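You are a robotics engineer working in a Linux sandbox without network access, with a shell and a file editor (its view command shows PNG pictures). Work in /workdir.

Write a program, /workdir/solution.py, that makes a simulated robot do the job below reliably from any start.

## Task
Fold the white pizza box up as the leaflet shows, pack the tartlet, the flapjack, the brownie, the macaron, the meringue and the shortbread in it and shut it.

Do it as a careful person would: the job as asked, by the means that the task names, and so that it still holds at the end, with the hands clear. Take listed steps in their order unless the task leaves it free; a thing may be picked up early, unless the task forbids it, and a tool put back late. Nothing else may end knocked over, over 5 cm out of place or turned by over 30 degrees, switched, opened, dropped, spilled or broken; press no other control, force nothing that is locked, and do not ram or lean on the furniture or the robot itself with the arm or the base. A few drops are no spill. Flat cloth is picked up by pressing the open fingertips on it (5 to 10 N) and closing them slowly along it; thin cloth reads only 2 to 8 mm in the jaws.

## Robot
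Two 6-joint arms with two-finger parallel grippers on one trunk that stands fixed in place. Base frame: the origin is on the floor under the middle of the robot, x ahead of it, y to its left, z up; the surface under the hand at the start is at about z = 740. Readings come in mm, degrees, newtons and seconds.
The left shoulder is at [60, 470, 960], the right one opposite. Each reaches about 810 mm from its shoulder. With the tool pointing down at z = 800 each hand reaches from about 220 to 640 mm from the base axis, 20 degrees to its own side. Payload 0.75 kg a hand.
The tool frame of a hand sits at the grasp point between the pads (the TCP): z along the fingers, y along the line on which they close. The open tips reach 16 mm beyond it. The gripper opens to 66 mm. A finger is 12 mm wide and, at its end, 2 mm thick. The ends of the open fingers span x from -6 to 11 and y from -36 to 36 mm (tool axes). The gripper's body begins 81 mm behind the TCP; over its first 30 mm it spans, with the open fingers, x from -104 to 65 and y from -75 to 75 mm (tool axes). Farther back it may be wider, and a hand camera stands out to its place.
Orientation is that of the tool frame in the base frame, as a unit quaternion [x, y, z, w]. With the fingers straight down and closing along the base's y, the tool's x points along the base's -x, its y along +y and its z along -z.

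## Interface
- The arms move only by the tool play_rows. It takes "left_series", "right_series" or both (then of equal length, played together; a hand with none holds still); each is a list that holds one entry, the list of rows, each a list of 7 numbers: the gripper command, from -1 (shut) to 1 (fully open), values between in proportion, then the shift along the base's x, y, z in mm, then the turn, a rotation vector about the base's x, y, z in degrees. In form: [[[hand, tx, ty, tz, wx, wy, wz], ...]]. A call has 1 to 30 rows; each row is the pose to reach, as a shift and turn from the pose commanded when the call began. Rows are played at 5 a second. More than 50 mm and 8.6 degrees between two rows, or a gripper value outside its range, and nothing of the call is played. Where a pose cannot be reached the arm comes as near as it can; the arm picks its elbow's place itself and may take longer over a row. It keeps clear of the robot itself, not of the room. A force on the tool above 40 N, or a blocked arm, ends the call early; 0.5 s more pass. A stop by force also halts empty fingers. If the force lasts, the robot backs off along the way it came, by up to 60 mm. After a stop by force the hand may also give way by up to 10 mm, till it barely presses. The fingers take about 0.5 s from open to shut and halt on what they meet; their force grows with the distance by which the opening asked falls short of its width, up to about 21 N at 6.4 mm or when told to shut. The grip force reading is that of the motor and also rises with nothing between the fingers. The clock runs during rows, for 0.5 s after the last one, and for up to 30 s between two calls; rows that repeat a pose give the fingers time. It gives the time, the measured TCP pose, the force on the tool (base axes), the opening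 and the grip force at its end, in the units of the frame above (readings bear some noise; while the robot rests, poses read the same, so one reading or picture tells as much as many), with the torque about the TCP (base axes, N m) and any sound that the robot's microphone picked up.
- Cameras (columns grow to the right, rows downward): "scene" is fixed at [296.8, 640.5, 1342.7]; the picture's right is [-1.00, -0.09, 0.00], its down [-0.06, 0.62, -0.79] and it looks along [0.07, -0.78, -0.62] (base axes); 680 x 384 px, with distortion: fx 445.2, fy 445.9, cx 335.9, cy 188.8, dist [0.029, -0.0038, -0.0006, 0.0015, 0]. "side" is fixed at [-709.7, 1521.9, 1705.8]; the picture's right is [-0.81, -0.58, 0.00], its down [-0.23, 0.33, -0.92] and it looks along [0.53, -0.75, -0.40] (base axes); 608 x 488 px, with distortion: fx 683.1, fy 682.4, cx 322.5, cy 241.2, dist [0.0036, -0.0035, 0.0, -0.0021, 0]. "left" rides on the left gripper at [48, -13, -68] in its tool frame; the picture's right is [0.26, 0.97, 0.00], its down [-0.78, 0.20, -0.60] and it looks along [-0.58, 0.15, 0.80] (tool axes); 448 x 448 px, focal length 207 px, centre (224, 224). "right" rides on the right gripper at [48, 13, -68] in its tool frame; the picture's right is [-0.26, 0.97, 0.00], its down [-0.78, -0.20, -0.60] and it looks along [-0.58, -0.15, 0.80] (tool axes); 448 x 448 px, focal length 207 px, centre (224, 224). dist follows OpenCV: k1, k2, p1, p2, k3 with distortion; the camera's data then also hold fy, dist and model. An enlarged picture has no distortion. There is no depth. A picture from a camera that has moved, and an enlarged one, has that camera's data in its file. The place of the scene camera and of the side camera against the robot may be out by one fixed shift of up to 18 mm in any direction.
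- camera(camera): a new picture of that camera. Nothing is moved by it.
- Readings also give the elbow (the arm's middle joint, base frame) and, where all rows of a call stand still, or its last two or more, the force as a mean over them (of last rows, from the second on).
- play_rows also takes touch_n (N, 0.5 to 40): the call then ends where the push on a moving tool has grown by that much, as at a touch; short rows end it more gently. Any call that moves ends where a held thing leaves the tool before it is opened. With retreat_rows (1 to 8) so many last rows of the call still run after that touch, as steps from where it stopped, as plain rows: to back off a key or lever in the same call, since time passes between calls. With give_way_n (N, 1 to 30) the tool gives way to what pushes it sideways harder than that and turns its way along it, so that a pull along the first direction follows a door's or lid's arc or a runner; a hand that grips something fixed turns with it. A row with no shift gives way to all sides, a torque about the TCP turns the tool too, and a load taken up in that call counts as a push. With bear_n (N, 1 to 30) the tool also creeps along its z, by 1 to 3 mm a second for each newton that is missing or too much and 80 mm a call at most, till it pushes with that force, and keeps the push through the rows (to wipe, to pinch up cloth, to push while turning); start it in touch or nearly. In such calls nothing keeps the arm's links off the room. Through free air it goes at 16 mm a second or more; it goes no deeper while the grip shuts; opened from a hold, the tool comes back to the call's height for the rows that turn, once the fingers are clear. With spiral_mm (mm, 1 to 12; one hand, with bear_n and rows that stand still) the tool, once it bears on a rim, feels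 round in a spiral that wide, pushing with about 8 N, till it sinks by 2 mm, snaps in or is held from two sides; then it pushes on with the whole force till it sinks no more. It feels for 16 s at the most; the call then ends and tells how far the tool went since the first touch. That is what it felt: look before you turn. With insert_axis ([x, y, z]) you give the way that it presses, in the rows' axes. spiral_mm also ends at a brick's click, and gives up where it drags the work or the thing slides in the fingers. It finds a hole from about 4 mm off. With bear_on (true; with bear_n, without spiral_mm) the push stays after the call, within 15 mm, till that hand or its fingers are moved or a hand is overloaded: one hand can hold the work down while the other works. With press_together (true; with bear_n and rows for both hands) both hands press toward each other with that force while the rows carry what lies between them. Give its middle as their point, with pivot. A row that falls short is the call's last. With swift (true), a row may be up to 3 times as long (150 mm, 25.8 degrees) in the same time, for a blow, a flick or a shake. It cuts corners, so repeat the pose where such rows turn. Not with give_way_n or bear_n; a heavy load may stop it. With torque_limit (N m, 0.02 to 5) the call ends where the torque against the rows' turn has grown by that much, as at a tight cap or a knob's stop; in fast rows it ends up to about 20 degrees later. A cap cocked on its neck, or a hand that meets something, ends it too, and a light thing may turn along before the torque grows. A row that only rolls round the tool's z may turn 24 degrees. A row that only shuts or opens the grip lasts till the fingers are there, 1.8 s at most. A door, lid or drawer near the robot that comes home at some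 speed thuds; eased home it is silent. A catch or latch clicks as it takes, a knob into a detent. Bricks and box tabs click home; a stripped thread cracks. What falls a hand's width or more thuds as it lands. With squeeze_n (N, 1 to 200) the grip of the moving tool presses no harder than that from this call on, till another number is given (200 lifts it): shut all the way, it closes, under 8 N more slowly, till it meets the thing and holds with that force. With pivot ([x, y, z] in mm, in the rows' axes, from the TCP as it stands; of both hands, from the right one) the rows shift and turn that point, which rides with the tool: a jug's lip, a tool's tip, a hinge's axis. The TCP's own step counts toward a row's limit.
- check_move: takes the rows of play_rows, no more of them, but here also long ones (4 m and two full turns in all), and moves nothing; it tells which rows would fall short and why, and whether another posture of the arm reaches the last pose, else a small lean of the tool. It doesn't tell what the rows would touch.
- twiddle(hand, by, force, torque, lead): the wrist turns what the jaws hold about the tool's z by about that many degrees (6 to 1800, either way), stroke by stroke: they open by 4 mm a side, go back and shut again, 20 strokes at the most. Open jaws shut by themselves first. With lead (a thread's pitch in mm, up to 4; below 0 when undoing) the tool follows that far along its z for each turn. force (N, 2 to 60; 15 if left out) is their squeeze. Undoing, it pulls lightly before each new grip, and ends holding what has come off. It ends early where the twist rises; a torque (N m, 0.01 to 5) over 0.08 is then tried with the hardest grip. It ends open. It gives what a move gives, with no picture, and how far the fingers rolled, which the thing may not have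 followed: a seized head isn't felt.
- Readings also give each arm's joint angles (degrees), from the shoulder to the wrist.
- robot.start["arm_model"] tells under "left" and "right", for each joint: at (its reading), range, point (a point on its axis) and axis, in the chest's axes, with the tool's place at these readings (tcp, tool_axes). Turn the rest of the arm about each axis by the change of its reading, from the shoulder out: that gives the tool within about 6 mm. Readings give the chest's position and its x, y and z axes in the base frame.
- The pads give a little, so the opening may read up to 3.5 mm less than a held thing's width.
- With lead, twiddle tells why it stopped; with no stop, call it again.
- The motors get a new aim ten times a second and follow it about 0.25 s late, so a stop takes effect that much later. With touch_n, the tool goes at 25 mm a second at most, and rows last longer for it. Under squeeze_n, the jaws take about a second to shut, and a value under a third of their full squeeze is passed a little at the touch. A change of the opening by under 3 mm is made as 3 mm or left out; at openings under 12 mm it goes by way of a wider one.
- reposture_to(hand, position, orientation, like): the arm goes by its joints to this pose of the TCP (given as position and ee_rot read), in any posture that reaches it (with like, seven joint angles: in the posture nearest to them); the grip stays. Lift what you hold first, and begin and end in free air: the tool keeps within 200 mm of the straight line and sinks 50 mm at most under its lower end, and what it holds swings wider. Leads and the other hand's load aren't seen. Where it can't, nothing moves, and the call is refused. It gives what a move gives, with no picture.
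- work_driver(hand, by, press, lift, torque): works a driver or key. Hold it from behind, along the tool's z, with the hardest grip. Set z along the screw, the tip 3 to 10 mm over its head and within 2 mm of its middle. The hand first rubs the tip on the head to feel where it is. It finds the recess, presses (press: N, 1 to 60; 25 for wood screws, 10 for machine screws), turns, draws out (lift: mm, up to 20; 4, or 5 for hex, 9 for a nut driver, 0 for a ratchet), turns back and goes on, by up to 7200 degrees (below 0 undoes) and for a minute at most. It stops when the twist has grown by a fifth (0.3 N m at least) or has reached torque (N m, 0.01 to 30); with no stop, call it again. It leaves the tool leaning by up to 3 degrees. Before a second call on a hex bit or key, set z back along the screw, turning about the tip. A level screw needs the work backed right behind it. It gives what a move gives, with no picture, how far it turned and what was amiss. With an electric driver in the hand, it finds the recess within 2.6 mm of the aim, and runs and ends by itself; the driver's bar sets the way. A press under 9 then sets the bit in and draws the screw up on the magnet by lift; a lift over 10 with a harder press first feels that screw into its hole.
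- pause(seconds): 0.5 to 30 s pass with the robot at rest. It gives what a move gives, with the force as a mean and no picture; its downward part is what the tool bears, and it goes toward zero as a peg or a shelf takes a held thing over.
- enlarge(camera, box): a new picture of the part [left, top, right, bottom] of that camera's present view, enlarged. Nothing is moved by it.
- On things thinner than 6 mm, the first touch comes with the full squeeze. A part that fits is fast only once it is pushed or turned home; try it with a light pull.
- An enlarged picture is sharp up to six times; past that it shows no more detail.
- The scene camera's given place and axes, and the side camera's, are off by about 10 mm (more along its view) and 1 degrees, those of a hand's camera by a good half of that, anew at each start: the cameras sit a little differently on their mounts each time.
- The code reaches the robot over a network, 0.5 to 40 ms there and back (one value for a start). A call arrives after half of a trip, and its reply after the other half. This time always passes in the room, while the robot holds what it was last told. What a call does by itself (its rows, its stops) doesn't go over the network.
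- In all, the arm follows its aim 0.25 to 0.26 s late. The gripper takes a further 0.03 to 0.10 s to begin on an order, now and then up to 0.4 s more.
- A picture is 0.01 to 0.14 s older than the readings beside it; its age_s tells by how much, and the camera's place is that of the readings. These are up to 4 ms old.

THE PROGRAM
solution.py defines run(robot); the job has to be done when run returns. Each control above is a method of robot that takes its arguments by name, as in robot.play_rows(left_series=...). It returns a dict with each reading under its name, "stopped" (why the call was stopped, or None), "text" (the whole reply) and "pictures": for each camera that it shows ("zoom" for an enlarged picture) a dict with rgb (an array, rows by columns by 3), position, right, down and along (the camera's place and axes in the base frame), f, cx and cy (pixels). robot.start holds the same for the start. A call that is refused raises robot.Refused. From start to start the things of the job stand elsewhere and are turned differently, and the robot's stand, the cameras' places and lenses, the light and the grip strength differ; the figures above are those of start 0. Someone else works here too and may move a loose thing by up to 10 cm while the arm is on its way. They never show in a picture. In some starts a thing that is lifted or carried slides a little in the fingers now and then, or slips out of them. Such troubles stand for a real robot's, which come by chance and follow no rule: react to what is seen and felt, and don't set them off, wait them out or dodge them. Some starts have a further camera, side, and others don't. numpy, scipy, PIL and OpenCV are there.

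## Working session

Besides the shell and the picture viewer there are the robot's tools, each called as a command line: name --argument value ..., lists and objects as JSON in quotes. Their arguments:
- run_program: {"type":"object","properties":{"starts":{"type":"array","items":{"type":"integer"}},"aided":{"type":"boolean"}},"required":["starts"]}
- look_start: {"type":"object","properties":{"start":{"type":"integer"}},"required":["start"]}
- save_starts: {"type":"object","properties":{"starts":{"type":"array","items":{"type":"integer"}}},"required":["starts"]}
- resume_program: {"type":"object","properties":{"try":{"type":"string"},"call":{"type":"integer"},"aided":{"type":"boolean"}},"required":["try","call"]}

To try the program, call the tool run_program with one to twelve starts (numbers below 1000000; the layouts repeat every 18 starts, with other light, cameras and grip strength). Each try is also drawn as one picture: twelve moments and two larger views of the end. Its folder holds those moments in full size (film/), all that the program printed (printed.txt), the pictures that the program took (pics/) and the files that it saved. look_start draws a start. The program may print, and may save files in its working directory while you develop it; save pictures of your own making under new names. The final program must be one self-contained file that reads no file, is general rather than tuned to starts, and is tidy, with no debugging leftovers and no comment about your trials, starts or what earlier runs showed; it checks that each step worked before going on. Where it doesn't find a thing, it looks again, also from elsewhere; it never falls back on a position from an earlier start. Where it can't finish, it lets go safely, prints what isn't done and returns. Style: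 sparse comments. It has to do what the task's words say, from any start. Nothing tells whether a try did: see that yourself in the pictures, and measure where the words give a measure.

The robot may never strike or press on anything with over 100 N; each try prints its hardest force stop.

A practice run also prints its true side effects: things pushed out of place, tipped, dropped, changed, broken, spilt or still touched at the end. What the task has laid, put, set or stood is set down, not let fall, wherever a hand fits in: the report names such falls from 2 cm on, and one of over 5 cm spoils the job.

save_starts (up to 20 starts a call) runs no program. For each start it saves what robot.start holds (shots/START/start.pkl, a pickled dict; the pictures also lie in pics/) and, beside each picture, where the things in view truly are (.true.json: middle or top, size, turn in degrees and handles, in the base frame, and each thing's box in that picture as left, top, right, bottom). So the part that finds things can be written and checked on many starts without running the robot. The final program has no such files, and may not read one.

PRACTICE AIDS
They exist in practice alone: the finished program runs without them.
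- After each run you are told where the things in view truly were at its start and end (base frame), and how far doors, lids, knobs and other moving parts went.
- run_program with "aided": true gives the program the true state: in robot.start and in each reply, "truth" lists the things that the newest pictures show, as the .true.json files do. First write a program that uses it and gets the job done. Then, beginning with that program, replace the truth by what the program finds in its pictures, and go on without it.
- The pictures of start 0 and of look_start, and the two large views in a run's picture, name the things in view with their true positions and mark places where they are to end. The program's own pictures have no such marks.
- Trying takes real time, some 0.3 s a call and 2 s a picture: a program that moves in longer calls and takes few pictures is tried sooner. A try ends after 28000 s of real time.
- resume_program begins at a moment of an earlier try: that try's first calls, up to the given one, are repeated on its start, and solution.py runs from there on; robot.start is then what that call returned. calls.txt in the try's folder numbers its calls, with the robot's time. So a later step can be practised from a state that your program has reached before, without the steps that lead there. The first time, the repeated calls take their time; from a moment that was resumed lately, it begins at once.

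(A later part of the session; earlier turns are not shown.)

```bash
cd /workdir; cat p/e_cal.py p/e_food.py p/f_room.py p/g_bench.py
```

```text
# ---------------------------------------------------------------- calibration

ERROR_SPREAD = np.repeat([3, 3, 10, 1, 6, .8], 3)
# point of the blank, distance, lean, roll
VANTAGES = {
    'right': [((0, 70), 340, (0, 0), 0), ((0, 0), 270, (25, 0), 60), ((0, -60), 240, (5, 22), 110),
              ((0, 230), 250, (-15, 15), 40), ((0, 290), 230, (0, -25), -30), ((0, 220), 260, (30, -10), -110),
              ((0, -60), 250, (20, 25), -70), ((0, -120), 220, (0, -20), -10), ((0, 130), 290, (-20, 0), 10)],
    'left': [((0, -40), 340, (0, 0), 0), ((0, -100), 250, (25, 20), 60), ((0, -120), 230, (30, 0), 110),
             ((0, -130), 220, (10, -20), 20), ((0, -100), 250, (35, -15), -60), ((0, -130), 230, (25, 15), -110),
             ((0, -140), 190, (20, 25), -20), ((0, -60), 290, (10, -10), 10)],
}


def rough_sighting(view, guess, doubt):
    """The camera's place against the flat blank, for an arm that isn't calibrated yet; None if it isn't seen."""
    def fit(pose, doubt):
        reaches = [r for r in (25, 20, 12, 8, 5, 3, 2) if r < 2 * doubt]
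        return Sighting(view, pose, {}, {}, (.01, .01), (doubt, doubt / 3), reaches, search=False)

    view.hide_robot(15)
    if guess is not None:
        sighting = fit(guess, doubt)
        if sighting.agreement() > .7:
            return sighting
    good = [s for s in (fit(pose, 15) for pose in find_blank(view)) if s.agreement() > .65]
    return max(good, key=lambda s: s.fits.sum(), default=None)


def fit_errors(arms, sightings, pose):
    """Fits the arms' errors and the blank's pose to the sightings; gives that pose and each one's misfit in mm."""
    floor = np.diag(np.repeat([.3, .08], 3) ** 2)
    data = [(s.view, inv(on_table(s.pose)) @ s.camera,
             np.linalg.cholesky(np.linalg.inv(s.covariance[:6, :6] / 6 + floor)).T) for s in sightings]

    def residuals(x):
        for arm, errors in zip(arms, x[3:].reshape(-1, 18)):
            arm.calibrate(errors)
        misfit = [weight @ delta(on_table(x) @ camera, view.pose) for view, camera, weight in data]
        return np.r_[np.concatenate(misfit), x[3:] / np.tile(ERROR_SPREAD, len(arms))]

    x = np.concatenate([pose] + [arm.errors for arm in arms])
    for k in range(4):
        e = residuals(x)
        J = np.stack([(residuals(x + h) - e) / .01 for h in np.eye(len(x)) * .01], 1)
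        w = np.ones(len(e))
        if k > 1:
            w[:6 * len(data)] = np.repeat(1 / (1 + (e[:6 * len(data)].reshape(-1, 6) ** 2).sum(1) / 30), 6)
        x = x - np.linalg.solve(J.T @ (J * w[:, None]), J.T @ (w * e))
    misfit = np.linalg.norm(residuals(x)[:6 * len(data)].reshape(-1, 6), axis=1)
    for arm in arms:
        arm.goal = arm.pose
    return x[:3], misfit


# ---------------------------------------------------------------- the pastries

# length (0 if round), width, height, hue and strength of the colour
PASTRIES = {
    'tartlet': (0, 50, 18, 73, 1.1), 'flapjack': (60, 32, 18, 62, .62), 'brownie': (44, 44, 20, 36, .35),
    'macaron': (0, 42, 21, -15, .41), 'meringue': (0, 44, 21, 0, 0), 'shortbread': (66, 26, 16, 69, .37),
}


def chroma(rgb):
    return -np.diff(np.log(np.float32(rgb) + 10), axis=-1)


def beyond_outline(name, yaw, points):
    """How far the points lie outside a pastry that stands at the origin."""
    length, width = PASTRIES[name][:2]
    if not length:
        return np.linalg.norm(points, axis=-1) - width / 2
    return (abs(points @ rot(Z * yaw)[:2, :2]) - (length / 2, width / 2)).max(-1)


def match_pastry(view, name, middle, half, scale, yaws):
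    """The best score in a square on the table, and the x, y and yaw that give it."""
    length, width, height, hue, strength = PASTRIES[name]
    corner, size = np.asarray(middle) - half, (int(2 * half / scale),) * 2
    rgb, seen = view.from_above(corner, size, scale, TABLE + 3 + height * (.5 if strength else .25))
    colour = cv2.GaussianBlur(chroma(rgb) - view.cast, (0, 0), 1.5 / scale)
    vivid = np.linalg.norm(colour, axis=-1) + 1e-6
    unlike = {other: np.hypot(wrap(heading(colour.T).T - h) / 12, np.log(vivid / s) / .28)
              for other, (*_, h, s) in PASTRIES.items() if s}
    coloured = np.float32(np.clip(vivid * 8 - .9, 0, 1) * seen)
    grid = (np.indices((int(110 / scale) | 1,) * 2).transpose(1, 2, 0) - int(55 / scale)) * scale
    eye = view.pose[:3, 3] - (*middle, TABLE)
    parallax = .4 * height * eye[:2] / eye[2] * (half < 100)

    def mean(image, where):
        return cv2.filter2D(np.float32(image), -1, np.float32(where / where.sum()), borderType=cv2.BORDER_CONSTANT)

    best = (-np.inf,)
    for yaw in yaws if length else [0]:
        if strength:
            out = np.min([beyond_outline(name, yaw, grid + t * parallax) for t in (-1, 0, 1)], 0) - scale
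            own = unlike[name] <= np.minimum(np.min(list(unlike.values()), 0), 3)
            inside, ring = np.clip(1 - out / 2, 0, 1), np.clip(out / 2, 0, 1) * (out < 8)
            score = mean(coloured, inside) - mean(coloured, ring) + np.minimum(2 * mean(own * coloured, inside), .6) - .6
        else:
            out = beyond_outline(name, yaw, grid)
            light = cv2.GaussianBlur(np.log(np.float32(rgb).mean(2) + 10), (0, 0), 1 / scale)
            slopes, score = np.stack(np.gradient(light, scale), -1), -2 * mean(coloured, out < 3) - .4
            for a in range(0, 360, 20):
                step = np.clip(70 * (abs(slopes @ ray(a)) - .7 * abs(slopes @ ray(a + 90))), 0, 1) * seen
                score += mean(step, (abs(out + 1.5) < 2) & (abs(wrap(heading(grid.T).T - a)) <= 10)) / 13
        score[mean(seen, out < 3) < .95] = -1
        if score.max() > best[0]:
            best = score.max(), *(corner + (np.array(np.unravel_index(score.argmax(), size)) + .5) * scale), yaw
    return best


def find_pastry(view, name, near, within):
    """x, y and yaw of the pastry, or None."""
    score, *rough = match_pastry(view, name, near[:2], within + 45, 2.5, range(0, 180, 15))
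    if score > .2:
        score, *place = match_pastry(view, name, rough[:2], 60, 1, rough[2] + np.arange(-12, 13, 2))
        if score > .63:
            return np.array(place)


# ---------------------------------------------------------------- the room on the table

HAND = np.array([(x, side * y, z) for side in (1, -1) for x, y, z in
                 [(0, 36, 0), (0, 78, -94), (0, 78, -130), (77, 30, -84), (77, 20, -130), (-107, 35, -106),
                  (-107, 20, -155), (-70, 70, -110), (35, 35, -230), (-35, 35, -230)]])


def carried(T, points):
    """The points in each of many frames."""
    return points @ np.swapaxes(T[..., :3, :3], -1, -2) + T[..., None, :3, 3]


class Room:
    """What limits the hands and the box. Clearances are in mm, for arrays of points or poses."""

    def __init__(self, pose):
        blank = apply(on_table(pose), EDGE_POINT)
        self.edge, self.end = blank[:, 0].min(), blank[:, 1].min() - 110    # the table's near edge and right end
        self.foot, self.slant, self.span = pose[0] + 150, 0, 150    # the leaflet: x at y = 0, dx / dy, its left end
        self.tray, self.tray_size = shift(y=1000), 0

    def survey(self, views, pose):
        """Finds the leaflet's foot and the table's near edge, as straight steps in the views laid on the table."""
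        corner, size, scale = np.array([BEAM, -720]), (200, 300), 3
        cells = corner + (np.indices(size).transpose(1, 2, 0) + .5) * scale
        blank = panel_at((cells - pose[:2]) @ rot(Z * pose[2])[:2, :2]) >= 0
        free = cv2.erode(np.uint8(~blank), np.ones((5, 5), np.uint8))
        rises, changes, counts = np.zeros((3, *size), np.float32)
        for view in views:
            rgb, seen = view.from_above(corner, size, scale, TABLE)
            step = 2 * np.gradient(np.log(np.float32(rgb) + 10), axis=0)
            seen = cv2.erode(np.uint8(seen), np.ones((3, 3), np.uint8)) * free
            rises += np.clip(step.min(2), -.3, .3) * seen
            changes += np.clip(abs(step).max(2), 0, .2) * seen
            counts += seen
        (x, y), best = cells.transpose(2, 0, 1), [10, .06]
        reach = apply(on_table(pose), EDGE_POINT)[:, 0]
        self.foot, self.edge = reach.max(), min(reach.min(), BEAM)
        for slant in np.arange(-.2, .21, .01):
            path = np.stack(np.broadcast_arrays(np.arange(size[1]), (x + slant * (y - pose[1]) - BEAM) / scale - .5), -1)
            seen = sample(counts, path)
            rise, change = (sample(total, path) / (seen + .3) for total in (rises, changes))
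            score = rise.sum(1) * (x[:, 0] > pose[0] + 120)
            k = score.argmax()
            if score[k] > best[0]:
                best[0], self.foot, self.slant = score[k], x[k, 0] - slant * pose[1] - 3, slant
                self.span = y[0, np.convolve(rise[k] > .15, np.ones(9), 'same') > 7].max(initial=-150) + 30
            score = change.sum(1) / ((seen > .5).sum(1) + 30) * (x[:, 0] < pose[0] - 90)
            if abs(slant) < .07 and score.max() > best[1]:
                best[1], self.edge = score.max(), min(x[score.argmax(), 0], pose[0] - 130)

    def set_tray(self, places):
        middle, size, yaw = cv2.minAreaRect(np.float32([p[:2] for p in places]))
        self.tray, self.tray_size = on_table((*middle, yaw)), np.array(size) / 2 + 47

    def from_leaflet(self, points):
        x, y, z = np.moveaxis(points, -1, 0)
        return np.maximum(self.foot + self.slant * y + .33 * (z - TABLE) - x, y - self.span)

    def from_beam(self, points):
        return np.maximum(points[..., 0] - BEAM, points[..., 2] - BEAM_HEIGHTS[1] - 10)

    def from_tray(self, points):
        x, y, z = np.moveaxis(apply(inv(self.tray), points), -1, 0)
        length, width = np.broadcast_to(self.tray_size, 2)
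        return np.max([abs(x) - length, abs(y) - width, 3 * (z - 26)], 0)

    def margin(self, arm, T):
        hand = carried(T, HAND)
        from_shoulder = np.linalg.norm((hand - arm.shoulder)[..., :2], axis=-1) - 110
        return np.minimum(arm.slack(T), np.min([self.from_leaflet(hand), self.from_beam(hand), from_shoulder], (0, -1)))

    def work_margin(self, arm, T):
        """The margin, with the fingers also off the tray, and over the table where they press."""
        tips = carried(T, HAND[::10])
        over_table = np.maximum(tips[..., 0] - self.edge + 10, 10 * (tips[..., 2] - TABLE - 10))
        return np.minimum(self.margin(arm, T), np.minimum(over_table, self.from_tray(tips) - 5).min(-1))

    def box_margin(self, boxes, angles):
        index = np.flatnonzero(~EDGE_CREASE | (EDGE_PANEL == 0))[::14]
        points = carried(boxes, apply(shift(z=-TABLE), edge_points(stacked(angles, (0, 0, 0)), index)))
        beam = np.maximum(self.from_beam(points), 3 * (BEAM_HEIGHTS[0] - points[..., 2]))
        free = np.min([self.from_leaflet(points), self.from_tray(points), beam, points[..., 1] - self.end], (0, -1))
        return np.minimum(free, boxes[..., 0, 3] - self.edge - 35)

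    def vantage(self, arm, target, distance, lean=(0, 0), roll=0, aim=18, floor=TABLE + 70):
        """The free pose nearest to the wish from which the camera sees the target, aim degrees off the tool's axis.
        The lean is toward the shoulder and across."""
        bearing, best = heading(target - arm.shoulder), np.inf
        for more, across, farther in np.ndindex(9, 5, 4):
            more, across = 8 * (more - 4), 12 * (across - 2)
            R = rot(Z * bearing) @ rot((lean[1] + across, -lean[0] - more, 0)) @ down(-roll)
            sight = (distance + 50 * farther) * np.array([-sin(aim), 0, cos(aim)])
            T = frame(R, target - R @ (arm.mount[:3, 3] + sight))
            short = max(0, 25 - self.margin(arm, T)) + max(0, floor - carried(T, HAND)[:, 2].min())
            cost = 3 * short + np.hypot(more, across) + 9 * farther + 4 * max(0, lean[0] + more - 36)
            if cost < best:
                best, pose = cost, T
        return shift(*ray(bearing) * min(0, arm.slack(pose) - 15)) @ pose


# ---------------------------------------------------------------- the bench: both arms and the box

PARKED = {'left': frame(down(), (300, 330, 1030)), 'right': frame(down(), (310, -480, 1050))}
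SEARCH = [frame(rot(-Y * lean) @ down(yaw), (x, y, 1050)) for x, y, yaw, lean in
          [(330, -220, 0, 0), (330, -350, 60, 0), (350, -150, -30, 15), (330, -300, 0, 20)]]
TRAY_VIEWS = [(440, 180, 0), (460, 130, -60), (380, 220, 40), (540, 200, -30), (360, 100, -90), (480, 300, 0)]
ENOUGH, PLENTY = 6, 26    # mm of margin to go on working, and to aim for in placing the box


class Hand:
    """An arm that is moved in the box's frame."""

    def __init__(self, bench, name):
        self.bench, self.arm = bench, Arm(bench.link, name)

    @property
    def pose(self):
        return inv(self.bench.box) @ self.arm.pose

    @property
    def goal(self):
        return inv(self.bench.box) @ self.arm.goal

    def tip(self, finger):
        return apply(self.pose, Y * finger * self.arm.width / 2)

    def roll(self, T):
        return abs(self.arm.roll(self.bench.box @ T))

    def play(self, poses, openings=None, push=(0, 0, 0), **options):
        box = self.bench.box
        return self.arm.play([box @ T for T in poses], openings, np.asarray(push) @ box[:3, :3].T, **options)

    def go(self, T, opening=None, push=(0, 0, 0), **options):
        box = self.bench.box
        return self.arm.go(box @ T, opening, push=box[:3, :3] @ push, **options)

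    def hold(self, rows, opening=None, **options):
        return self.arm.play([self.arm.goal] * rows, opening, **options)

    def clear(self, height=70):
        """Straight up, till all of the hand is that high over the table."""
        short = TABLE + height - apply(self.arm.goal, HAND)[:, 2].min()
        if short > 5:
            self.arm.rise(short, step=25)

    def fly(self, T, opening=None, height=70):
        """To the pose, or to above it if it is low."""
        self.clear(height)
        self.arm.fly(self.bench.box @ shift(z=max(0, height - apply(T, HAND)[:, 2].min())) @ T, opening)

    def land(self, T, opening=None, tries=2):
        self.go(T, opening, step=18)
        self.arm.settle(tries)

    def park(self):
        if gap(self.arm.goal, PARKED[self.arm.name])[0] > 20:
            self.clear(self.bench.height + 30)
            self.arm.fly(PARKED[self.arm.name])

    def back_off(self, opening=None):
        """After a stop: lets go, and leaves along the fingers and upward."""
        for _ in range(3):
            try:
                self.hold(3, opening, squeeze_n=200)
                self.arm.go(shift(z=25) @ self.arm.goal @ shift(z=-25), step=12)
                self.clear()
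                return self.arm.resync()
            except Blocked:
                pass


class Bench:
    def __init__(self, robot):
        self.link = Link(robot)
        self.right, self.left = Hand(self, 'right'), Hand(self, 'left')
        self.angles, self.doubts, self.pastries = dict.fromkeys(NAMES[1:], 0), {}, {}
        self.pose, self.pose_doubt, self.room = np.array([400, -200, 180]), (6, 2), None
        self.seen_at, self.loaded = None, False

    @property
    def box(self):
        return on_table(self.pose)

    @property
    def height(self):
        return edge_points(stacked(self.angles, self.pose), slice(None))[:, 2].max() - TABLE

    def pause(self, seconds):
        self.link('pause', seconds=seconds)

    def find_box(self):
        arm = self.right.arm
        for T in [None] + SEARCH:
            if T is None:
                view = View(arm, self.link.robot.start['pictures']['right'])
            else:
                arm.fly(T)
                view = arm.look()
            sighting = rough_sighting(view, None, 15)
            if sighting and (T is not None or self.room is None):
                self.pose = fit_errors([arm], [sighting], sighting.pose)[0]
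                self.room = Room(self.pose)
                return
        raise Failed('the flat box was not found')

    def calibrate(self):
        """Measures each arm's errors from many views of the flat blank; begins anew if the blank was moved."""
        arms = [self.right.arm, self.left.arm]
        for _ in range(4):
            for arm in arms:
                arm.calibrate(np.zeros(18))
            self.left.park()
            self.find_box()
            sightings = []
            for hand, other, vantages in ((self.right, self.left, VANTAGES['right'][:-1]),
                                          (self.left, self.right, VANTAGES['left']),
                                          (self.right, self.left, VANTAGES['right'][-1:])):
                other.park()
                for k, (point, distance, lean, roll) in enumerate(vantages):
                    try:
                        hand.arm.fly(self.room.vantage(hand.arm, apply(self.box, (*point, 0)), distance, lean, roll),
                                     36 if k % 2 else 66)
                    except Blocked:
                        hand.back_off()
                    sighting = rough_sighting(hand.arm.look(), self.pose, 15 if k < 3 else 6)
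                    if sighting:
                        sightings.append(sighting)
                        self.pose, misfit = fit_errors(arms, sightings, self.pose)
                        if misfit.max() > 25:
                            break
                if not sightings or misfit.max() > 25:
                    break
            else:
                if min(sum(s.view.arm is arm for s in sightings) for arm in arms) > 4 and np.median(misfit) < 6:
                    return self.room.survey([s.view for s in sightings], self.pose)
        raise Failed('the arms could not be calibrated')

    def find_pastries(self, names):
        self.right.park()
        arm, found = self.left.arm, {}
        for x, y, roll in TRAY_VIEWS:
            arm.fly(self.room.vantage(arm, np.array([x, y, TABLE]), 360, roll=roll, aim=12), 66)
            view = arm.look()
            for name in names:
                place = None if name in found else find_pastry(view, name, np.array([460, 180]), 260)
                if place is not None:
                    found[name] = place
            if len(found) == len(names):
                return self.pastries.update(found)
        raise Failed('not found: ' + ', '.join(set(names) - set(found)))

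    def expect(self, name, angle, doubt):
        self.angles[name], self.doubts[name], self.seen_at = angle, doubt, None

    def sight(self, hand):
        """Measures the box's pose and creases with this hand's camera; looks from elsewhere if it isn't seen."""
        for roll in (None, 0, 70, -70):
            if roll is not None:
                hand.clear(self.height + 30)
                hand.arm.fly(self.room.vantage(hand.arm, self.box[:3, 3], 330, roll=roll, floor=TABLE + self.height + 30))
            view = hand.arm.look()
            for doubt in (self.pose_doubt, (42, 7)):
                sighting = Sighting(view, self.pose, self.angles, self.doubts, doubt)
                if sighting.agreement() > .55:
                    self.pose, self.angles, self.pose_doubt = sighting.pose, sighting.angles, (6, 2)
                    self.doubts = {name: max(doubt, 1) for name, doubt in sighting.doubt.items()}
                    self.seen_at = hand.arm.goal
                    return sighting
        raise Failed('the box was lost from sight')

    def ready(self, hand, lookout, needs, wishes=()):
        """Places the box so that the hands can take the poses needed, and sees it from the lookout."""
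        moves = 0
        for _ in range(7):
            if moves < 4 and self.place(needs, wishes):
                moves += 1
            elif self.seen_at is hand.arm.goal and gap(hand.pose, lookout)[0] < 35:
                return
            hand.fly(lookout, height=max(70, self.height + 15))
            self.sight(hand)

    def margin(self, needs, boxes):
        return np.min([self.room.work_margin(hand.arm, boxes @ T) for hand, T in needs], 0)

    def grips(self):
        """Poses in which the right hand can move the box: pinching a side wall, or, without turning, pressing on the base."""
        walls = [tip_pose((x, y, 30), down(-90)) for name, x in (('near wall', 103), ('far wall', -103))
                 if self.angles[name] > 78 for y in (0, -55, 55) if y <= 0 or self.angles['back'] < 20]
        presses = [] if self.loaded else [tip_pose((x, -10, CARD), down(-90)) for x in (0, -35, 35)]
        return [T for T in walls + presses if self.margin([(self.right, T)], self.box) > 0]

    def place(self, needs, wishes):
        """Moves the box if it is needed and helps; tells whether it did."""
        now = min(self.margin(needs, self.box), self.room.box_margin(self.box, self.angles) + 5)
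        grips = self.grips()
        if now > ENOUGH or not grips:
            return False
        poses = np.stack(np.meshgrid(np.arange(240, 570, 10), np.arange(-420, 10, 10),
                                     np.r_[self.pose[2], np.arange(150, 206, 6)], indexing='ij'), -1).reshape(-1, 3)
        boxes = np.array([on_table(pose) for pose in poses])
        turn = abs(poses[:, 2] - self.pose[2])
        held = np.array([np.minimum(self.margin([(self.right, T)], boxes), 20) - (200 * (turn > 0) + 10) * (T[2, 3] < 10)
                         for T in grips])
        margin = np.min([self.margin(needs, boxes), self.room.box_margin(boxes, self.angles), held.max(0) + 20], 0)
        score = np.minimum(margin, PLENTY) - .02 * np.linalg.norm(poses[:, :2] - self.pose[:2], axis=1) - .08 * turn
        if wishes:
            score += .25 * np.clip(self.margin(wishes, boxes), -100, PLENTY)
        for k in np.argsort(-score)[:300]:
            way = np.array([on_table(self.pose + t * (poses[k] - self.pose)) for t in (0, .25, .5, .75, 1)])
            free = self.room.box_margin(way, self.angles)
            if margin[k] > now + 6 and free.min() > min(free[0], free[-1], 5) - 4:
                self.move_box(grips[held[:, k].argmax()], poses[k])
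                return True
        return False

    def move_box(self, grip, target):
        hand, pressing = self.right, grip[2, 3] < 10
        self.left.park()
        hand.fly(shift(z=90) @ grip, 64 if pressing else 36, max(70, self.height + 15))
        if self.seen_at is None or self.pose_doubt[0] > 6:
            self.sight(hand)
            hand.fly(shift(z=90) @ grip)
        way = target - self.pose
        n = int(max(np.linalg.norm(way[:2]) / 12, abs(way[2]) / 2)) + 1
        path = [on_table(self.pose + min(k / n, 1) * way) @ grip for k in range(1, n + 2)]
        try:
            if pressing:
                hand.go(shift(z=8) @ grip, step=18)
                hand.go(grip, push=-14 * Z, hold=1)
                hand.arm.play(path, push=np.r_[6 * way[:2] / np.linalg.norm(way[:2]), -14])
                hand.arm.rise(8, hold=1)
            else:
                hand.land(grip, tries=1)
                hand.hold(4, 0, squeeze_n=200)
                hand.arm.play(path)
                hand.hold(3, 30)
        except Blocked:
            hand.back_off(36)
        self.pose, self.pose_doubt, self.seen_at = target, (20, 4), None
        hand.clear()
```

```bash
cd /workdir; cat p/h_fold.py p/y_run.py dbg.py mk.py dry.py
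```

```text
# ---------------------------------------------------------------- side walls, wings and the lid's flap

# place along the crease, which way round the hand is, its lean, the angle to be reached and how much less will do
FLAPS = {'near wall': (0, 1, 0, 89, 5), 'far wall': (-20, -1, 0, 89, 5), 'near wing': (0, 1, 0, 95, 4),
         'far wing': (0, -1, -15, 95, 4), 'flap': (0, -1, 0, 78.5, 2)}
SET = .585    # the part of a bend that the card keeps
ROLL = 38     # the hand's greatest tilt over a crease


def on_flap(angle, radius):
    """The point of a flap's outer face, across its crease and up."""
    return radius * ray(angle) + CARD / 2 * (ray(angle - 90) + (0, 1))


class Flap:
    """Folds a panel up with one hand: one fingertip holds the card down behind the crease, the other works the panel.
    A stance is that fingertip's x (outward from the crease), the hand's tilt and opening, and its push down and inward."""

    def __init__(self, bench, name):
        self.bench, self.hand, self.name = bench, bench.right, name
        along, self.flip, self.lean, self.target, self.short = FLAPS[name]
        _, point, way, outline = PANELS[name]
        self.frame = frame(rot(Z * way), (*point, 0)) @ shift(y=along)
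        self.length = ((np.array(outline) - point) @ ray(way)).max()
        self.level = self.skew = self.extra = 0
        self.felt_at = None
        self.anchor = -12 if self.length > 44 else -15
        self.lookout = self.pose(-25, 0, 65, 95)
        self.needs = [(self.hand, T) for T in (self.pose(self.anchor, -4, 65), self.pose(self.anchor, ROLL, 45),
                                               self.pose(-40, ROLL, 25), self.lookout)]

    def pose(self, x, tilt, opening, z=CARD):
        lean = self.lean * np.clip(tilt / 25, 0, 1)
        z += self.level + 2.2 * max(0, sin(tilt)) + 5.1 * abs(sin(lean)) * cos(tilt)
        R = rot(-Y * (tilt + self.skew)) @ rot(X * lean) @ down(-90 * self.flip)
        return self.frame @ tip_pose((x, 0, z), R, -self.flip * opening / 2)

    def on_outer_tip(self, x, opening):
        return self.pose(x, -np.degrees(CARD / opening) - 2, opening, CARD + .035 * opening)

    def tip(self, side):
        return apply(inv(self.frame), self.hand.tip(side * self.flip))

    def play(self, stances, shut=False, **options):
        path = []
        for stance in np.array(stances, float):
            n = int(max(1, *np.ceil(abs(stance - self.stance)[:3] / (8, 6, 8))))
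            path += list(np.linspace(self.stance, stance, n + 1)[1:])
            self.stance = stance
        self.hand.play([self.pose(*s[:3]) for s in path], [0 if shut else s[2] for s in path],
                       [self.frame[:3, :3] @ (-s[4], 0, -s[3]) for s in path], finger=-self.flip, **options)

    def press(self, stances, force, inward=0, **options):
        self.play([(*s, force + self.extra, inward) for s in stances], **options)
        self.extra = np.clip(self.extra + .6 * (force - self.hand.arm.force[2]), -6, 14)

    def feel(self):
        """Finds the table's height and slope for this hand by touching it with each fingertip."""
        opening = min(65.5, self.length - self.anchor + 6)
        flat = -np.degrees(CARD / opening)
        self.level, self.skew, self.extra = 0, 0, 3
        self.hand.land(self.pose(self.anchor, flat - 2, opening, 8), opening)
        self.hand.go(self.on_outer_tip(self.anchor, opening), push=-10 * Z, finger=self.flip)
        self.outer_z, self.stance = self.tip(1)[2], np.array([self.anchor, flat - 2, opening, 0, 0])
        self.play([(self.anchor, flat + 2, opening, 12, 0)])
        self.inner_z = self.tip(-1)[2]
        self.level, self.felt_at = self.inner_z - CARD, self.bench.pose
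        self.skew = np.degrees((self.outer_z - self.level) / opening)

    def bite(self):
        """Takes the panel by its cut edge and rolls the hand up."""
        hand, flat, x = self.hand, self.bench.angles[self.name] < 6, self.anchor
        if self.felt_at is None or np.linalg.norm(self.felt_at - self.bench.pose) > 45:
            self.feel()
            hand.arm.rise(6, squeeze_n=200)
        span = self.length - x
        wide, tilt = min(65.5, span + 6), -np.degrees(CARD / span)
        start = self.on_outer_tip(x + span + 5 - wide, wide)
        hand.go(shift(z=6) @ start, wide, step=18, hold=1)
        hand.arm.settle(1, 1.5)
        hand.play([start] * 2 + [self.on_outer_tip(x - d, span) for d in (1, 3, 4)], [wide] * 2 + [span] * 3,
                  np.array([(0, 0, -7)] * 2 + [(-3, 0, -7)] * 3) @ self.frame[:3, :3].T, finger=self.flip)
        x, force, inward = self.tip(-1)[0], 21 if flat else 17, 7 if flat else 5
        self.stance = np.array([x, tilt - 2, span, 8, 2])
        tilt += -.15 if flat else 1.5
        for _ in range(3):
            self.press([(x, tilt, span)], force - 3, 2)
            outer, inner = self.tip(1)[2] - self.outer_z, self.tip(-1)[2] - self.inner_z
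            if not flat or inner < .3 and outer < .25 and abs(hand.arm.force[2] - force + 3) < 5:
                break
            tilt -= np.degrees((outer - inner) / span) + .1 * np.sign(outer - inner) * (max(outer, inner) > .25)
        self.press([(x, tilt, span)] * 4, force - 3, inward / 2, shut=True, squeeze_n=12)
        rolls = ([-2, -1], [0, 1.5, 3], [5, 7, 9], [11, 13, 15], [17, 19, 21], [23, 25])
        for tilts in rolls if flat else np.linspace(2, ROLL, 9).reshape(3, 3):
            width, x, tilt = hand.arm.width, self.tip(-1)[0], self.stance[1]
            if width < (span - 10 if flat else .8):
                break
            self.stance[[0, 2]] = x, width
            self.press([(x - (.6 if flat else 1) * (k + 1) / len(tilts), a,
                         max(width - 14 * (cos(tilt + 4) - cos(a + 4)), min(width, 2.6))) for k, a in enumerate(tilts)],
                       *((force, inward) if width > 8 else (8, 0)), shut=True)
        else:
            self.bench.pause(2)
        self.let_go()

    def let_go(self):
        x, tilt, width = self.tip(-1)[0], self.stance[1], self.hand.arm.width
        rest, self.stance = self.anchor if width > 20 else -3, np.array([x, tilt, width, 10, 0])
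        self.play([(x, tilt, width + 4, 6, 0), (x, tilt, width + 6, 5, 0), (x, .8 * tilt, max(width + 6, 52), 5, 0),
                   ((x + rest) / 2, tilt / 3, 64, 6, 0), (rest, 0, 64, 6, 0), (rest, 0, 64, 6, -2)], squeeze_n=200)
        self.hand.arm.rise(8)

    def overbend(self, top):
        """Bends the standing panel on toward the top angle and holds it there; gives the angle that it aimed at."""
        hand, rest = self.hand, self.bench.angles[self.name]
        x, stances = max(self.length * cos(rest) - 53, -self.length - 12), []
        for angle in np.linspace(rest, top, 12):
            reaches = [on_flap(angle, radius) - (x, 4) for radius in np.arange(self.length - 8, 12, -1)]
            reach = next((d for d in reaches if heading(d) < ROLL and np.linalg.norm(d) > 14), None)
            if reach is not None:
                stances.append((x, heading(reach), min(65, np.linalg.norm(reach))))
                reached = angle
        hand.go(self.pose(x, 15, 65, self.length), 65)
        hand.land(self.pose(x, 15, 65, 8), tries=1)
        self.stance, self.extra = np.array([x, 15, 65, 0, 0]), 2
        self.press([(x, 15, 65)] * 2, 23)
        for k in range(0, len(stances), 4):
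            self.press(stances[k:k + 4], 23)
        self.bench.pause(4)
        x = self.tip(-1)[0]
        self.press([(x, *s[1:]) for s in stances[:1:-1]] + [(x, 20, 65)], 12)
        hand.go(self.pose(x, 20, 65, 10), hold=1)
        hand.go(self.pose(x, 15, 65, self.length + 25), step=18)
        return reached

    def fold(self, wishes=()):
        bench, top = self.bench, (self.target - 1.5) / SET
        for _ in range(16):
            if bench.angles[self.name] > self.target - self.short and bench.doubts[self.name] < 3:
                return
            bench.ready(self.hand, self.lookout, self.needs, wishes)
            angle, reached = bench.angles[self.name], 0
            try:
                if angle < 45:
                    self.bite()
                    bench.expect(self.name, *((8, 8) if angle < 6 else (angle / 2 + 35, 20)))
                else:
                    reached = self.overbend(top)
                    bench.expect(self.name, max(angle, SET * reached), 7)
            except Blocked:
                self.hand.back_off(66)
                bench.expect(self.name, max(angle, 45), 20)
            bench.pose_doubt = (10, 3)
            self.hand.go(self.lookout, 65)
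            bench.sight(self.hand)
            if reached == top:
                top = min(top + np.clip((self.target - bench.angles[self.name]) / SET, 0, 10), 172)
        raise Failed(f'the {self.name} would not stay folded')


# ---------------------------------------------------------------- the ears

class Ear:
    """Folds an ear in: one fingertip holds the card down while the other sweeps round the ear's crease.
    Points are taken from that crease, x outward across the box and y outward along it."""

    def __init__(self, bench, name):
        self.bench, self.hand, self.name = bench, bench.right, name
        self.signs = np.sign(PANELS[name][1])
        self.target = 60 if 'front' in name else 83
        self.flip = 1
        if self.hand.roll(self.pose(np.array([-33, -27]), np.array([-22, 36]))) > 90:
            self.flip = -1

    def pose(self, anchor, tip, z=0, lean=0):
        span = np.linalg.norm(tip - anchor)
        tilt = min(7, np.degrees(5 / span)) if lean else np.interp(span, (9, 30), (3, 7))
        R = (rot(Z * heading((tip - anchor) * self.signs)) @ rot(-Y * tilt) @ rot(-X * lean * self.signs.prod())
             @ down(-90 * self.flip))
        return tip_pose((*(anchor + (101.5, 103.2)) * self.signs, CARD + z + 5 * sin(lean)), R, -self.flip * span / 2)

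    def path(self):
        """The next stroke: the anchor, the other fingertip's points, the hand's lean and the angle that it leaves."""
        rest = self.bench.angles[self.name]
        if rest < 58:
            anchor, first, last, leaves = (np.array([-36, 5]), 25, 84, 38) if rest < 20 else \
                (np.array([-33, -27]), np.interp(rest, (20, 40), (60, 72)), 130, 70)
            ways = ray(np.linspace(first, last, 13)).T
            spans = np.clip(np.hypot(ways @ anchor, 10) - ways @ anchor, 11, 65)
            return anchor, anchor + spans[:, None] * ways, 0, leaves
        points = [12 * ray(rest + 90) + 9 * ray(rest)]
        anchor = np.array([-28, max(-56, points[0][1] - np.sqrt(65 ** 2 - (points[0][0] + 28) ** 2))])
        for angle in np.linspace(rest, 152, 14):
            point = np.interp(angle, (rest, 120), (14, 28)) * ray(angle + 90)
            points.append(point + ray(angle) * (CARD / 2 + 8 * abs(sin(angle - heading(point - anchor)))))
        return anchor, np.array(points), 10, 90

    @property
    def needs(self):
        anchor, points, lean, _ = self.path()
        return [(self.hand, self.pose(anchor, point, z, lean)) for point, z in
                ((points[0], 0), (points[4], 0), (points[8], 0), (points[-1], 0), (points[0], 70))]

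    def stroke(self):
        anchor, points, lean, leaves = self.path()
        hand, poses = self.hand, [self.pose(anchor, point, 0, lean) for point in points]
        spans = np.linalg.norm(points - anchor, axis=1)
        hand.fly(poses[0], spans[0])
        hand.land(shift(z=8) @ poses[0], tries=1)
        hand.play(poses[:1] * 2 + poses + poses[-1:], np.r_[spans[0], spans[0], spans, spans[-1]], -20 * Z, finger=-self.flip)
        self.bench.pause(4)
        back = [*range(len(poses) - 2, 2, -1), 0 if lean else 2]
        hand.play([poses[k] for k in back], spans[back], -10 * Z, finger=-self.flip)
        hand.arm.rise(8)
        return leaves

    def fold(self, wishes=()):
        bench = self.bench
        lookout = self.pose(np.array([-33, -27]), np.array([-22, 36]), 95)
        for _ in range(7):
            if bench.angles[self.name] > self.target and bench.doubts[self.name] < 4:
                return
            bench.ready(self.hand, lookout, self.needs, wishes)
            try:
                bench.expect(self.name, self.stroke(), 14)
            except Blocked:
                self.hand.back_off(60)
                bench.expect(self.name, 50, 25)
            self.hand.fly(lookout, 65)
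            bench.sight(self.hand)
        raise Failed(f'the {self.name} would not stay folded')


# ---------------------------------------------------------------- the job

EARS = ['near front ear', 'far front ear', 'far back ear', 'near back ear']


def look_round(bench):
    bench.calibrate()
    bench.find_pastries(list(PASTRIES))
    bench.room.set_tray(bench.pastries.values())
    bench.left.park()


def raise_sides(bench):
    walls = sorted((Flap(bench, name) for name in ('near wall', 'far wall')), key=lambda wall: -bench.margin(wall.needs, bench.box))
    walls[0].fold(walls[1].needs)
    walls[1].fold([need for name in EARS for need in Ear(bench, name).needs])


def fold_ears(bench):
    for k, name in enumerate(EARS):
        Ear(bench, name).fold([need for later in EARS[k:] for need in Ear(bench, later).needs])


STEPS = [('find the box and the pastries', look_round), ('raise the side walls', raise_sides), ('fold the ears in', fold_ears)]


def run(robot):
    bench = Bench(robot)
    for k, (_, step) in enumerate(STEPS):
        step(bench)


# ================================================================ development only
import pickle, time, traceback
np.set_printoptions(suppress=True, linewidth=200, precision=1)
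TN = {'right side': 'near wall', 'left side': 'far wall', 'right front ear': 'near front ear', 'left front ear': 'far front ear',
      'right back ear': 'near back ear', 'left back ear': 'far back ear', 'front wall': 'front', 'wall top': 'rim', 'inner wall': 'inner',
      'back wall': 'back', 'lid': 'lid', 'right lid wing': 'near wing', 'left lid wing': 'far wing', 'lid flap': 'flap'}
def short(n): return ''.join(w[0] for w in n.split()) + n.split()[-1][1] if ' ' in n else n
class D: n = 0; snaps = {}; looks = []; bench = None; step = 0; truth = {}; box = None; things = {}; calls = []; tb = None
def say(*a): print(f"#{D.n} {D.bench.link.last.get('time', 0):.0f}s", *a)
def state():
    b = D.bench
    arms = {h.arm.name: {k: v for k, v in h.arm.__dict__.items() if k != 'link'} for h in (b.right, b.left)}
    for a in arms.values(): a['chain'] = a['chain'].__dict__
    rest = {k: v for k, v in b.__dict__.items() if k not in ('link', 'right', 'left', 'room')}
    return pickle.dumps((D.step, D.n, arms, rest, b.room and b.room.__dict__, {k: v for k, v in b.link.last.items() if k not in ('pictures', 'truth', 'arm_model')}))
def restore(robot, blob):
    D.step, D.n, arms, rest, room, last = pickle.loads(blob)
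    b = Bench.__new__(Bench); b.link = Link(robot); b.link.last = last; b.__dict__.update(rest)
    b.room = None
    if room: b.room = Room.__new__(Room); b.room.__dict__.update(room)
    for n, st in arms.items():
        h = Hand.__new__(Hand); h.bench = b; h.arm = Arm.__new__(Arm); h.arm.__dict__.update(st); h.arm.link = b.link
        h.arm.chain = Chain.__new__(Chain); h.arm.chain.__dict__.update(st['chain']); setattr(b, n, h)
    return b
_call = Link.__call__
def call(self, control, **kw):
    D.n += 1; r = _call(self, control, **kw)
    for t in r.get('truth') or []:
        D.things[t['name']] = t
        if 'now' in t: D.truth[TN[t['name'][16:]]] = t['now']
    if 'right_position' in r: D.calls.append((D.n, control, {k: v for k, v in r.items() if k not in ('pictures', 'truth', 'text')}))
    if r.get('stopped'): say('STOP', r['stopped'][:90])
    if 'heard' in r['text']: say([l for l in r['text'].split('\n') if 'heard' in l])
    if control == 'pause': D.snaps[D.n] = state()
    return r
Link.__call__ = call
_lose = Arm.lose
def lose(self, why):
    if not self.link.last['stopped']: say('LOST', self.name, why, self.goal[:3, 3], self.pose[:3, 3], self.joints, self.planned)
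    _lose(self, why)
Arm.lose = lose
_look = Arm.look
def look(self):
    v = _look(self); D.looks.append((D.n, self.name, v.joints, v.width, dict(D.truth), {k: t for k, t in D.things.items() if 'now' not in t})); return v
Arm.look = look
_sight = Bench.sight
def sight(self, hand):
    p0, a0, d0 = self.pose, dict(self.angles), dict(self.doubts); t = time.process_time(); s = _sight(self, hand)
    show = [n for n in self.doubts if d0[n] > 2 or abs(self.angles[n] - D.truth.get(n, self.angles[n])) > 2.5]
    say('see', hand.arm.name[0], self.pose.round().astype(int), 'd', self.pose - p0, 'ag %.2f/%d' % (s.agreement(), s.seen.sum()),
        *['%s %.1f~%.1f(%s)' % (short(n), self.angles[n], s.doubt[n], D.truth.get(n, '')) for n in show]); return s
Bench.sight = sight
_move = Bench.move_box
def move_box(self, grip, target):
    say('MOVE', self.pose.round(), '->', target, 'grip', grip[:3, 3]); _move(self, grip, target)
Bench.move_box = move_box
def trace(cls, name, after=lambda self, r, *a: ''):
    f = getattr(cls, name)
    def g(self, *a, **k):
        r = f(self, *a, **k); say(' ', name, getattr(self, 'name', ''), after(self, r, *a)); return r
    setattr(cls, name, g)
trace(Flap, 'feel', lambda s, r: 'level %.1f skew %.1f' % (s.level, s.skew))
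trace(Flap, 'overbend', lambda s, r, top: 'top %.0f %.0f' % (top, r))
_letgo = Flap.let_go
def let_go(self): say('  bite', self.name, 'tilt %.0f w %.1f x %.1f extra %.0f' % (self.stance[1], self.hand.arm.width, self.tip(-1)[0], self.extra)); _letgo(self)
Flap.let_go = let_go
trace(Bench, 'calibrate', lambda s, r: (s.pose.round(), {k: round(float(v), 2) for k, v in s.room.__dict__.items() if 'tray' not in k}))
def run(robot):
    if RESUME:
        key = lambda r: np.r_[r['right_position'], r['left_position']]
        blob = min(RESUME, key=lambda b: abs(key(pickle.loads(b)[-1]) - key(robot.start)).sum() + abs(pickle.loads(b)[-1]['time'] - robot.start['time']))
        D.bench = restore(robot, blob)
    else:
        D.bench = Bench(robot)
    try:
        if 'main' in globals(): main(D.bench)
        else:
            for D.step in range(D.step, min(LAST, len(STEPS))):
                say('==', STEPS[D.step][0]); STEPS[D.step][1](D.bench)
            D.step += 1; D.bench.pause(.5); say('end', {short(k): v for k, v in D.truth.items() if abs(v) > 1})
    except Exception:
        say('EXC', traceback.format_exc()[-700:])
    finally:
        pickle.dump((D.snaps, D.looks, D.calls), open('log.pkl', 'wb'))
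"""python3 mk.py [last=N] [RUN_startS:CALL ...] [extra.py]  -> solution.py with the development wrapper"""
import sys,glob,pickle
src=''.join(open(f).read() for f in sorted(glob.glob('/workdir/p/[a-y]_*.py')))+open('/workdir/dbg.py').read()
last=99; res=[]
for a in sys.argv[1:]:
    if a.startswith('last='): last=int(a[5:])
    elif a.endswith('.py'): src+=open(a).read()
    else:
        d,c=a.split(':'); sn=pickle.load(open(f'/workdir/runs/{d}/log.pkl','rb'))[0]
        if c[0]=='s': c=min(k for k in sn if pickle.loads(sn[k])[0]>=int(c[1:]))
        c=max(k for k in sn if k<=int(c)); res.append(sn[c]); print(d,'call',c,'step',pickle.loads(sn[c])[0])
src+=f'LAST={last}\nRESUME={res!r}\n'
compile(src,'solution.py','exec'); open('/workdir/solution.py','w').write(src)
"""kinematic dry run: python3 dry.py 0 4 10"""
from off import *
import lib
from tools_truth import truth
ROOM={0:(656,270),2:(704,318),4:(588,210),5:(528,150),7:(594,216),8:(600,212),10:(492,110),13:(564,174),14:(554,165),16:(546,174)}
try: ROOM2=pickle.load(open('rooms.pkl','rb'))
except Exception: ROOM2={}
class Stat: t=0; worst={}; tag=''
def setq(arm,q):
    T=arm.chain.pose(q); l=arm.link.last
    l[arm.name+'_joint angles']=np.insert(q,2,0); l[arm.name+'_position']=T[:3,3]; l[arm.name+'_ee_rot']=Rotation.from_matrix(T[:3,:3]).as_quat()
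def send(self,rows,options):
    Stat.t+=.2*len(rows)+.5; setq(self,self.planned); self.command=rows[-1][0]
    self.link.last[self.name+'_width']=self.opening if self.opening>0 else Stat.held; self.link.last[self.name+'_ft_force']=[0,0,18]
Arm.send=send; Stat.held=2.8
_play=Arm.play
def play(self,poses,*a,**k):
    r=_play(self,poses,*a,**k); self.trim[:]=0
    m=Stat.bench.room.margin(self,np.array(poses)).min(); e=gap(self.pose,poses[-1])
    key=(Stat.tag,self.name[0]); w=Stat.worst.get(key,(99,0,0)); Stat.worst[key]=(min(w[0],m),max(w[1],e[0]),max(w[2],abs(self.joints[5])))
    return r
Arm.play=play
def call(self,control,**k):
    Stat.t+=k.get('seconds',1); return self.last
Link.__call__=call
def sight(self,hand,*a,**k):
    Stat.t+=1.5; self.doubts={k:1 for k in self.doubts}; self.seen_at=hand.arm.goal; self.pose_doubt=(6,2)
Bench.sight=sight
_move=Bench.move_box
def move(self,grip,target): print('   ',Stat.tag,'move',self.pose.round(),'->',target,grip[:3,3]); t=Stat.tag; Stat.tag='move'; _move(self,grip,target); Stat.tag=t
Bench.move_box=move
_ready=Bench.ready
def ready(self,hand,lookout,needs,*a,**k):
    _ready(self,hand,lookout,needs,*a,**k); m=self.margin(needs,self.box); b=self.room.box_margin(self.box,self.angles)
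    if min(m,b+5)<=ENOUGH and (Stat.tag,round(m)) not in Stat.said:
        Stat.said.add((Stat.tag,round(m))); print('   ',Stat.tag,'TIGHT',[round(self.margin([n],self.box)) for n in needs],'box %.0f'%b)
Bench.ready=ready
for cls in (Flap,Ear):
    def wrapf(f):
        def g(self,*a): Stat.tag=self.name; return f(self,*a)
        return g
    cls.fold=wrapf(cls.fold)
def setup(n):
    S=pickle.load(open(f'shots/{n}/start.pkl','rb')); b=Bench(FakeRobot(S)); b.link.last=dict(S); b.pose=TP[n].copy(); b.room=Room(b.pose); Stat.bench=b
    x=apply(b.box,EDGE_POINT)[:,0]; b.room.foot,b.room.edge=ROOM.get(n,(x.max()+25,x.min()-20)); b.room.span=60
    if n in ROOM2: b.room.__dict__.update(ROOM2[n])
    T=truth(n); b.pastries={k:np.r_[T[k]['centre'][:2],T[k]['yaw']] for k in PASTRIES}; b.room.set_tray(b.pastries.values())
    Stat.t=0; Stat.worst={}; Stat.said=set(); return b
if __name__=='__main__':
    for n in map(int,sys.argv[1:]):
        b=setup(n); t=time.time(); print(n,b.pose,'foot',b.room.foot,'edge',b.room.edge); b.left.park()
        for name,step in STEPS[1:]:
            Stat.tag=step.__name__; step(b)
        print('    sim %.0f s, cpu %.0f s'%(Stat.t,time.time()-t),{k:np.round(v).astype(int).tolist() for k,v in Stat.worst.items() if v[0]<0 or v[1]>1 or v[2]>165})
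```

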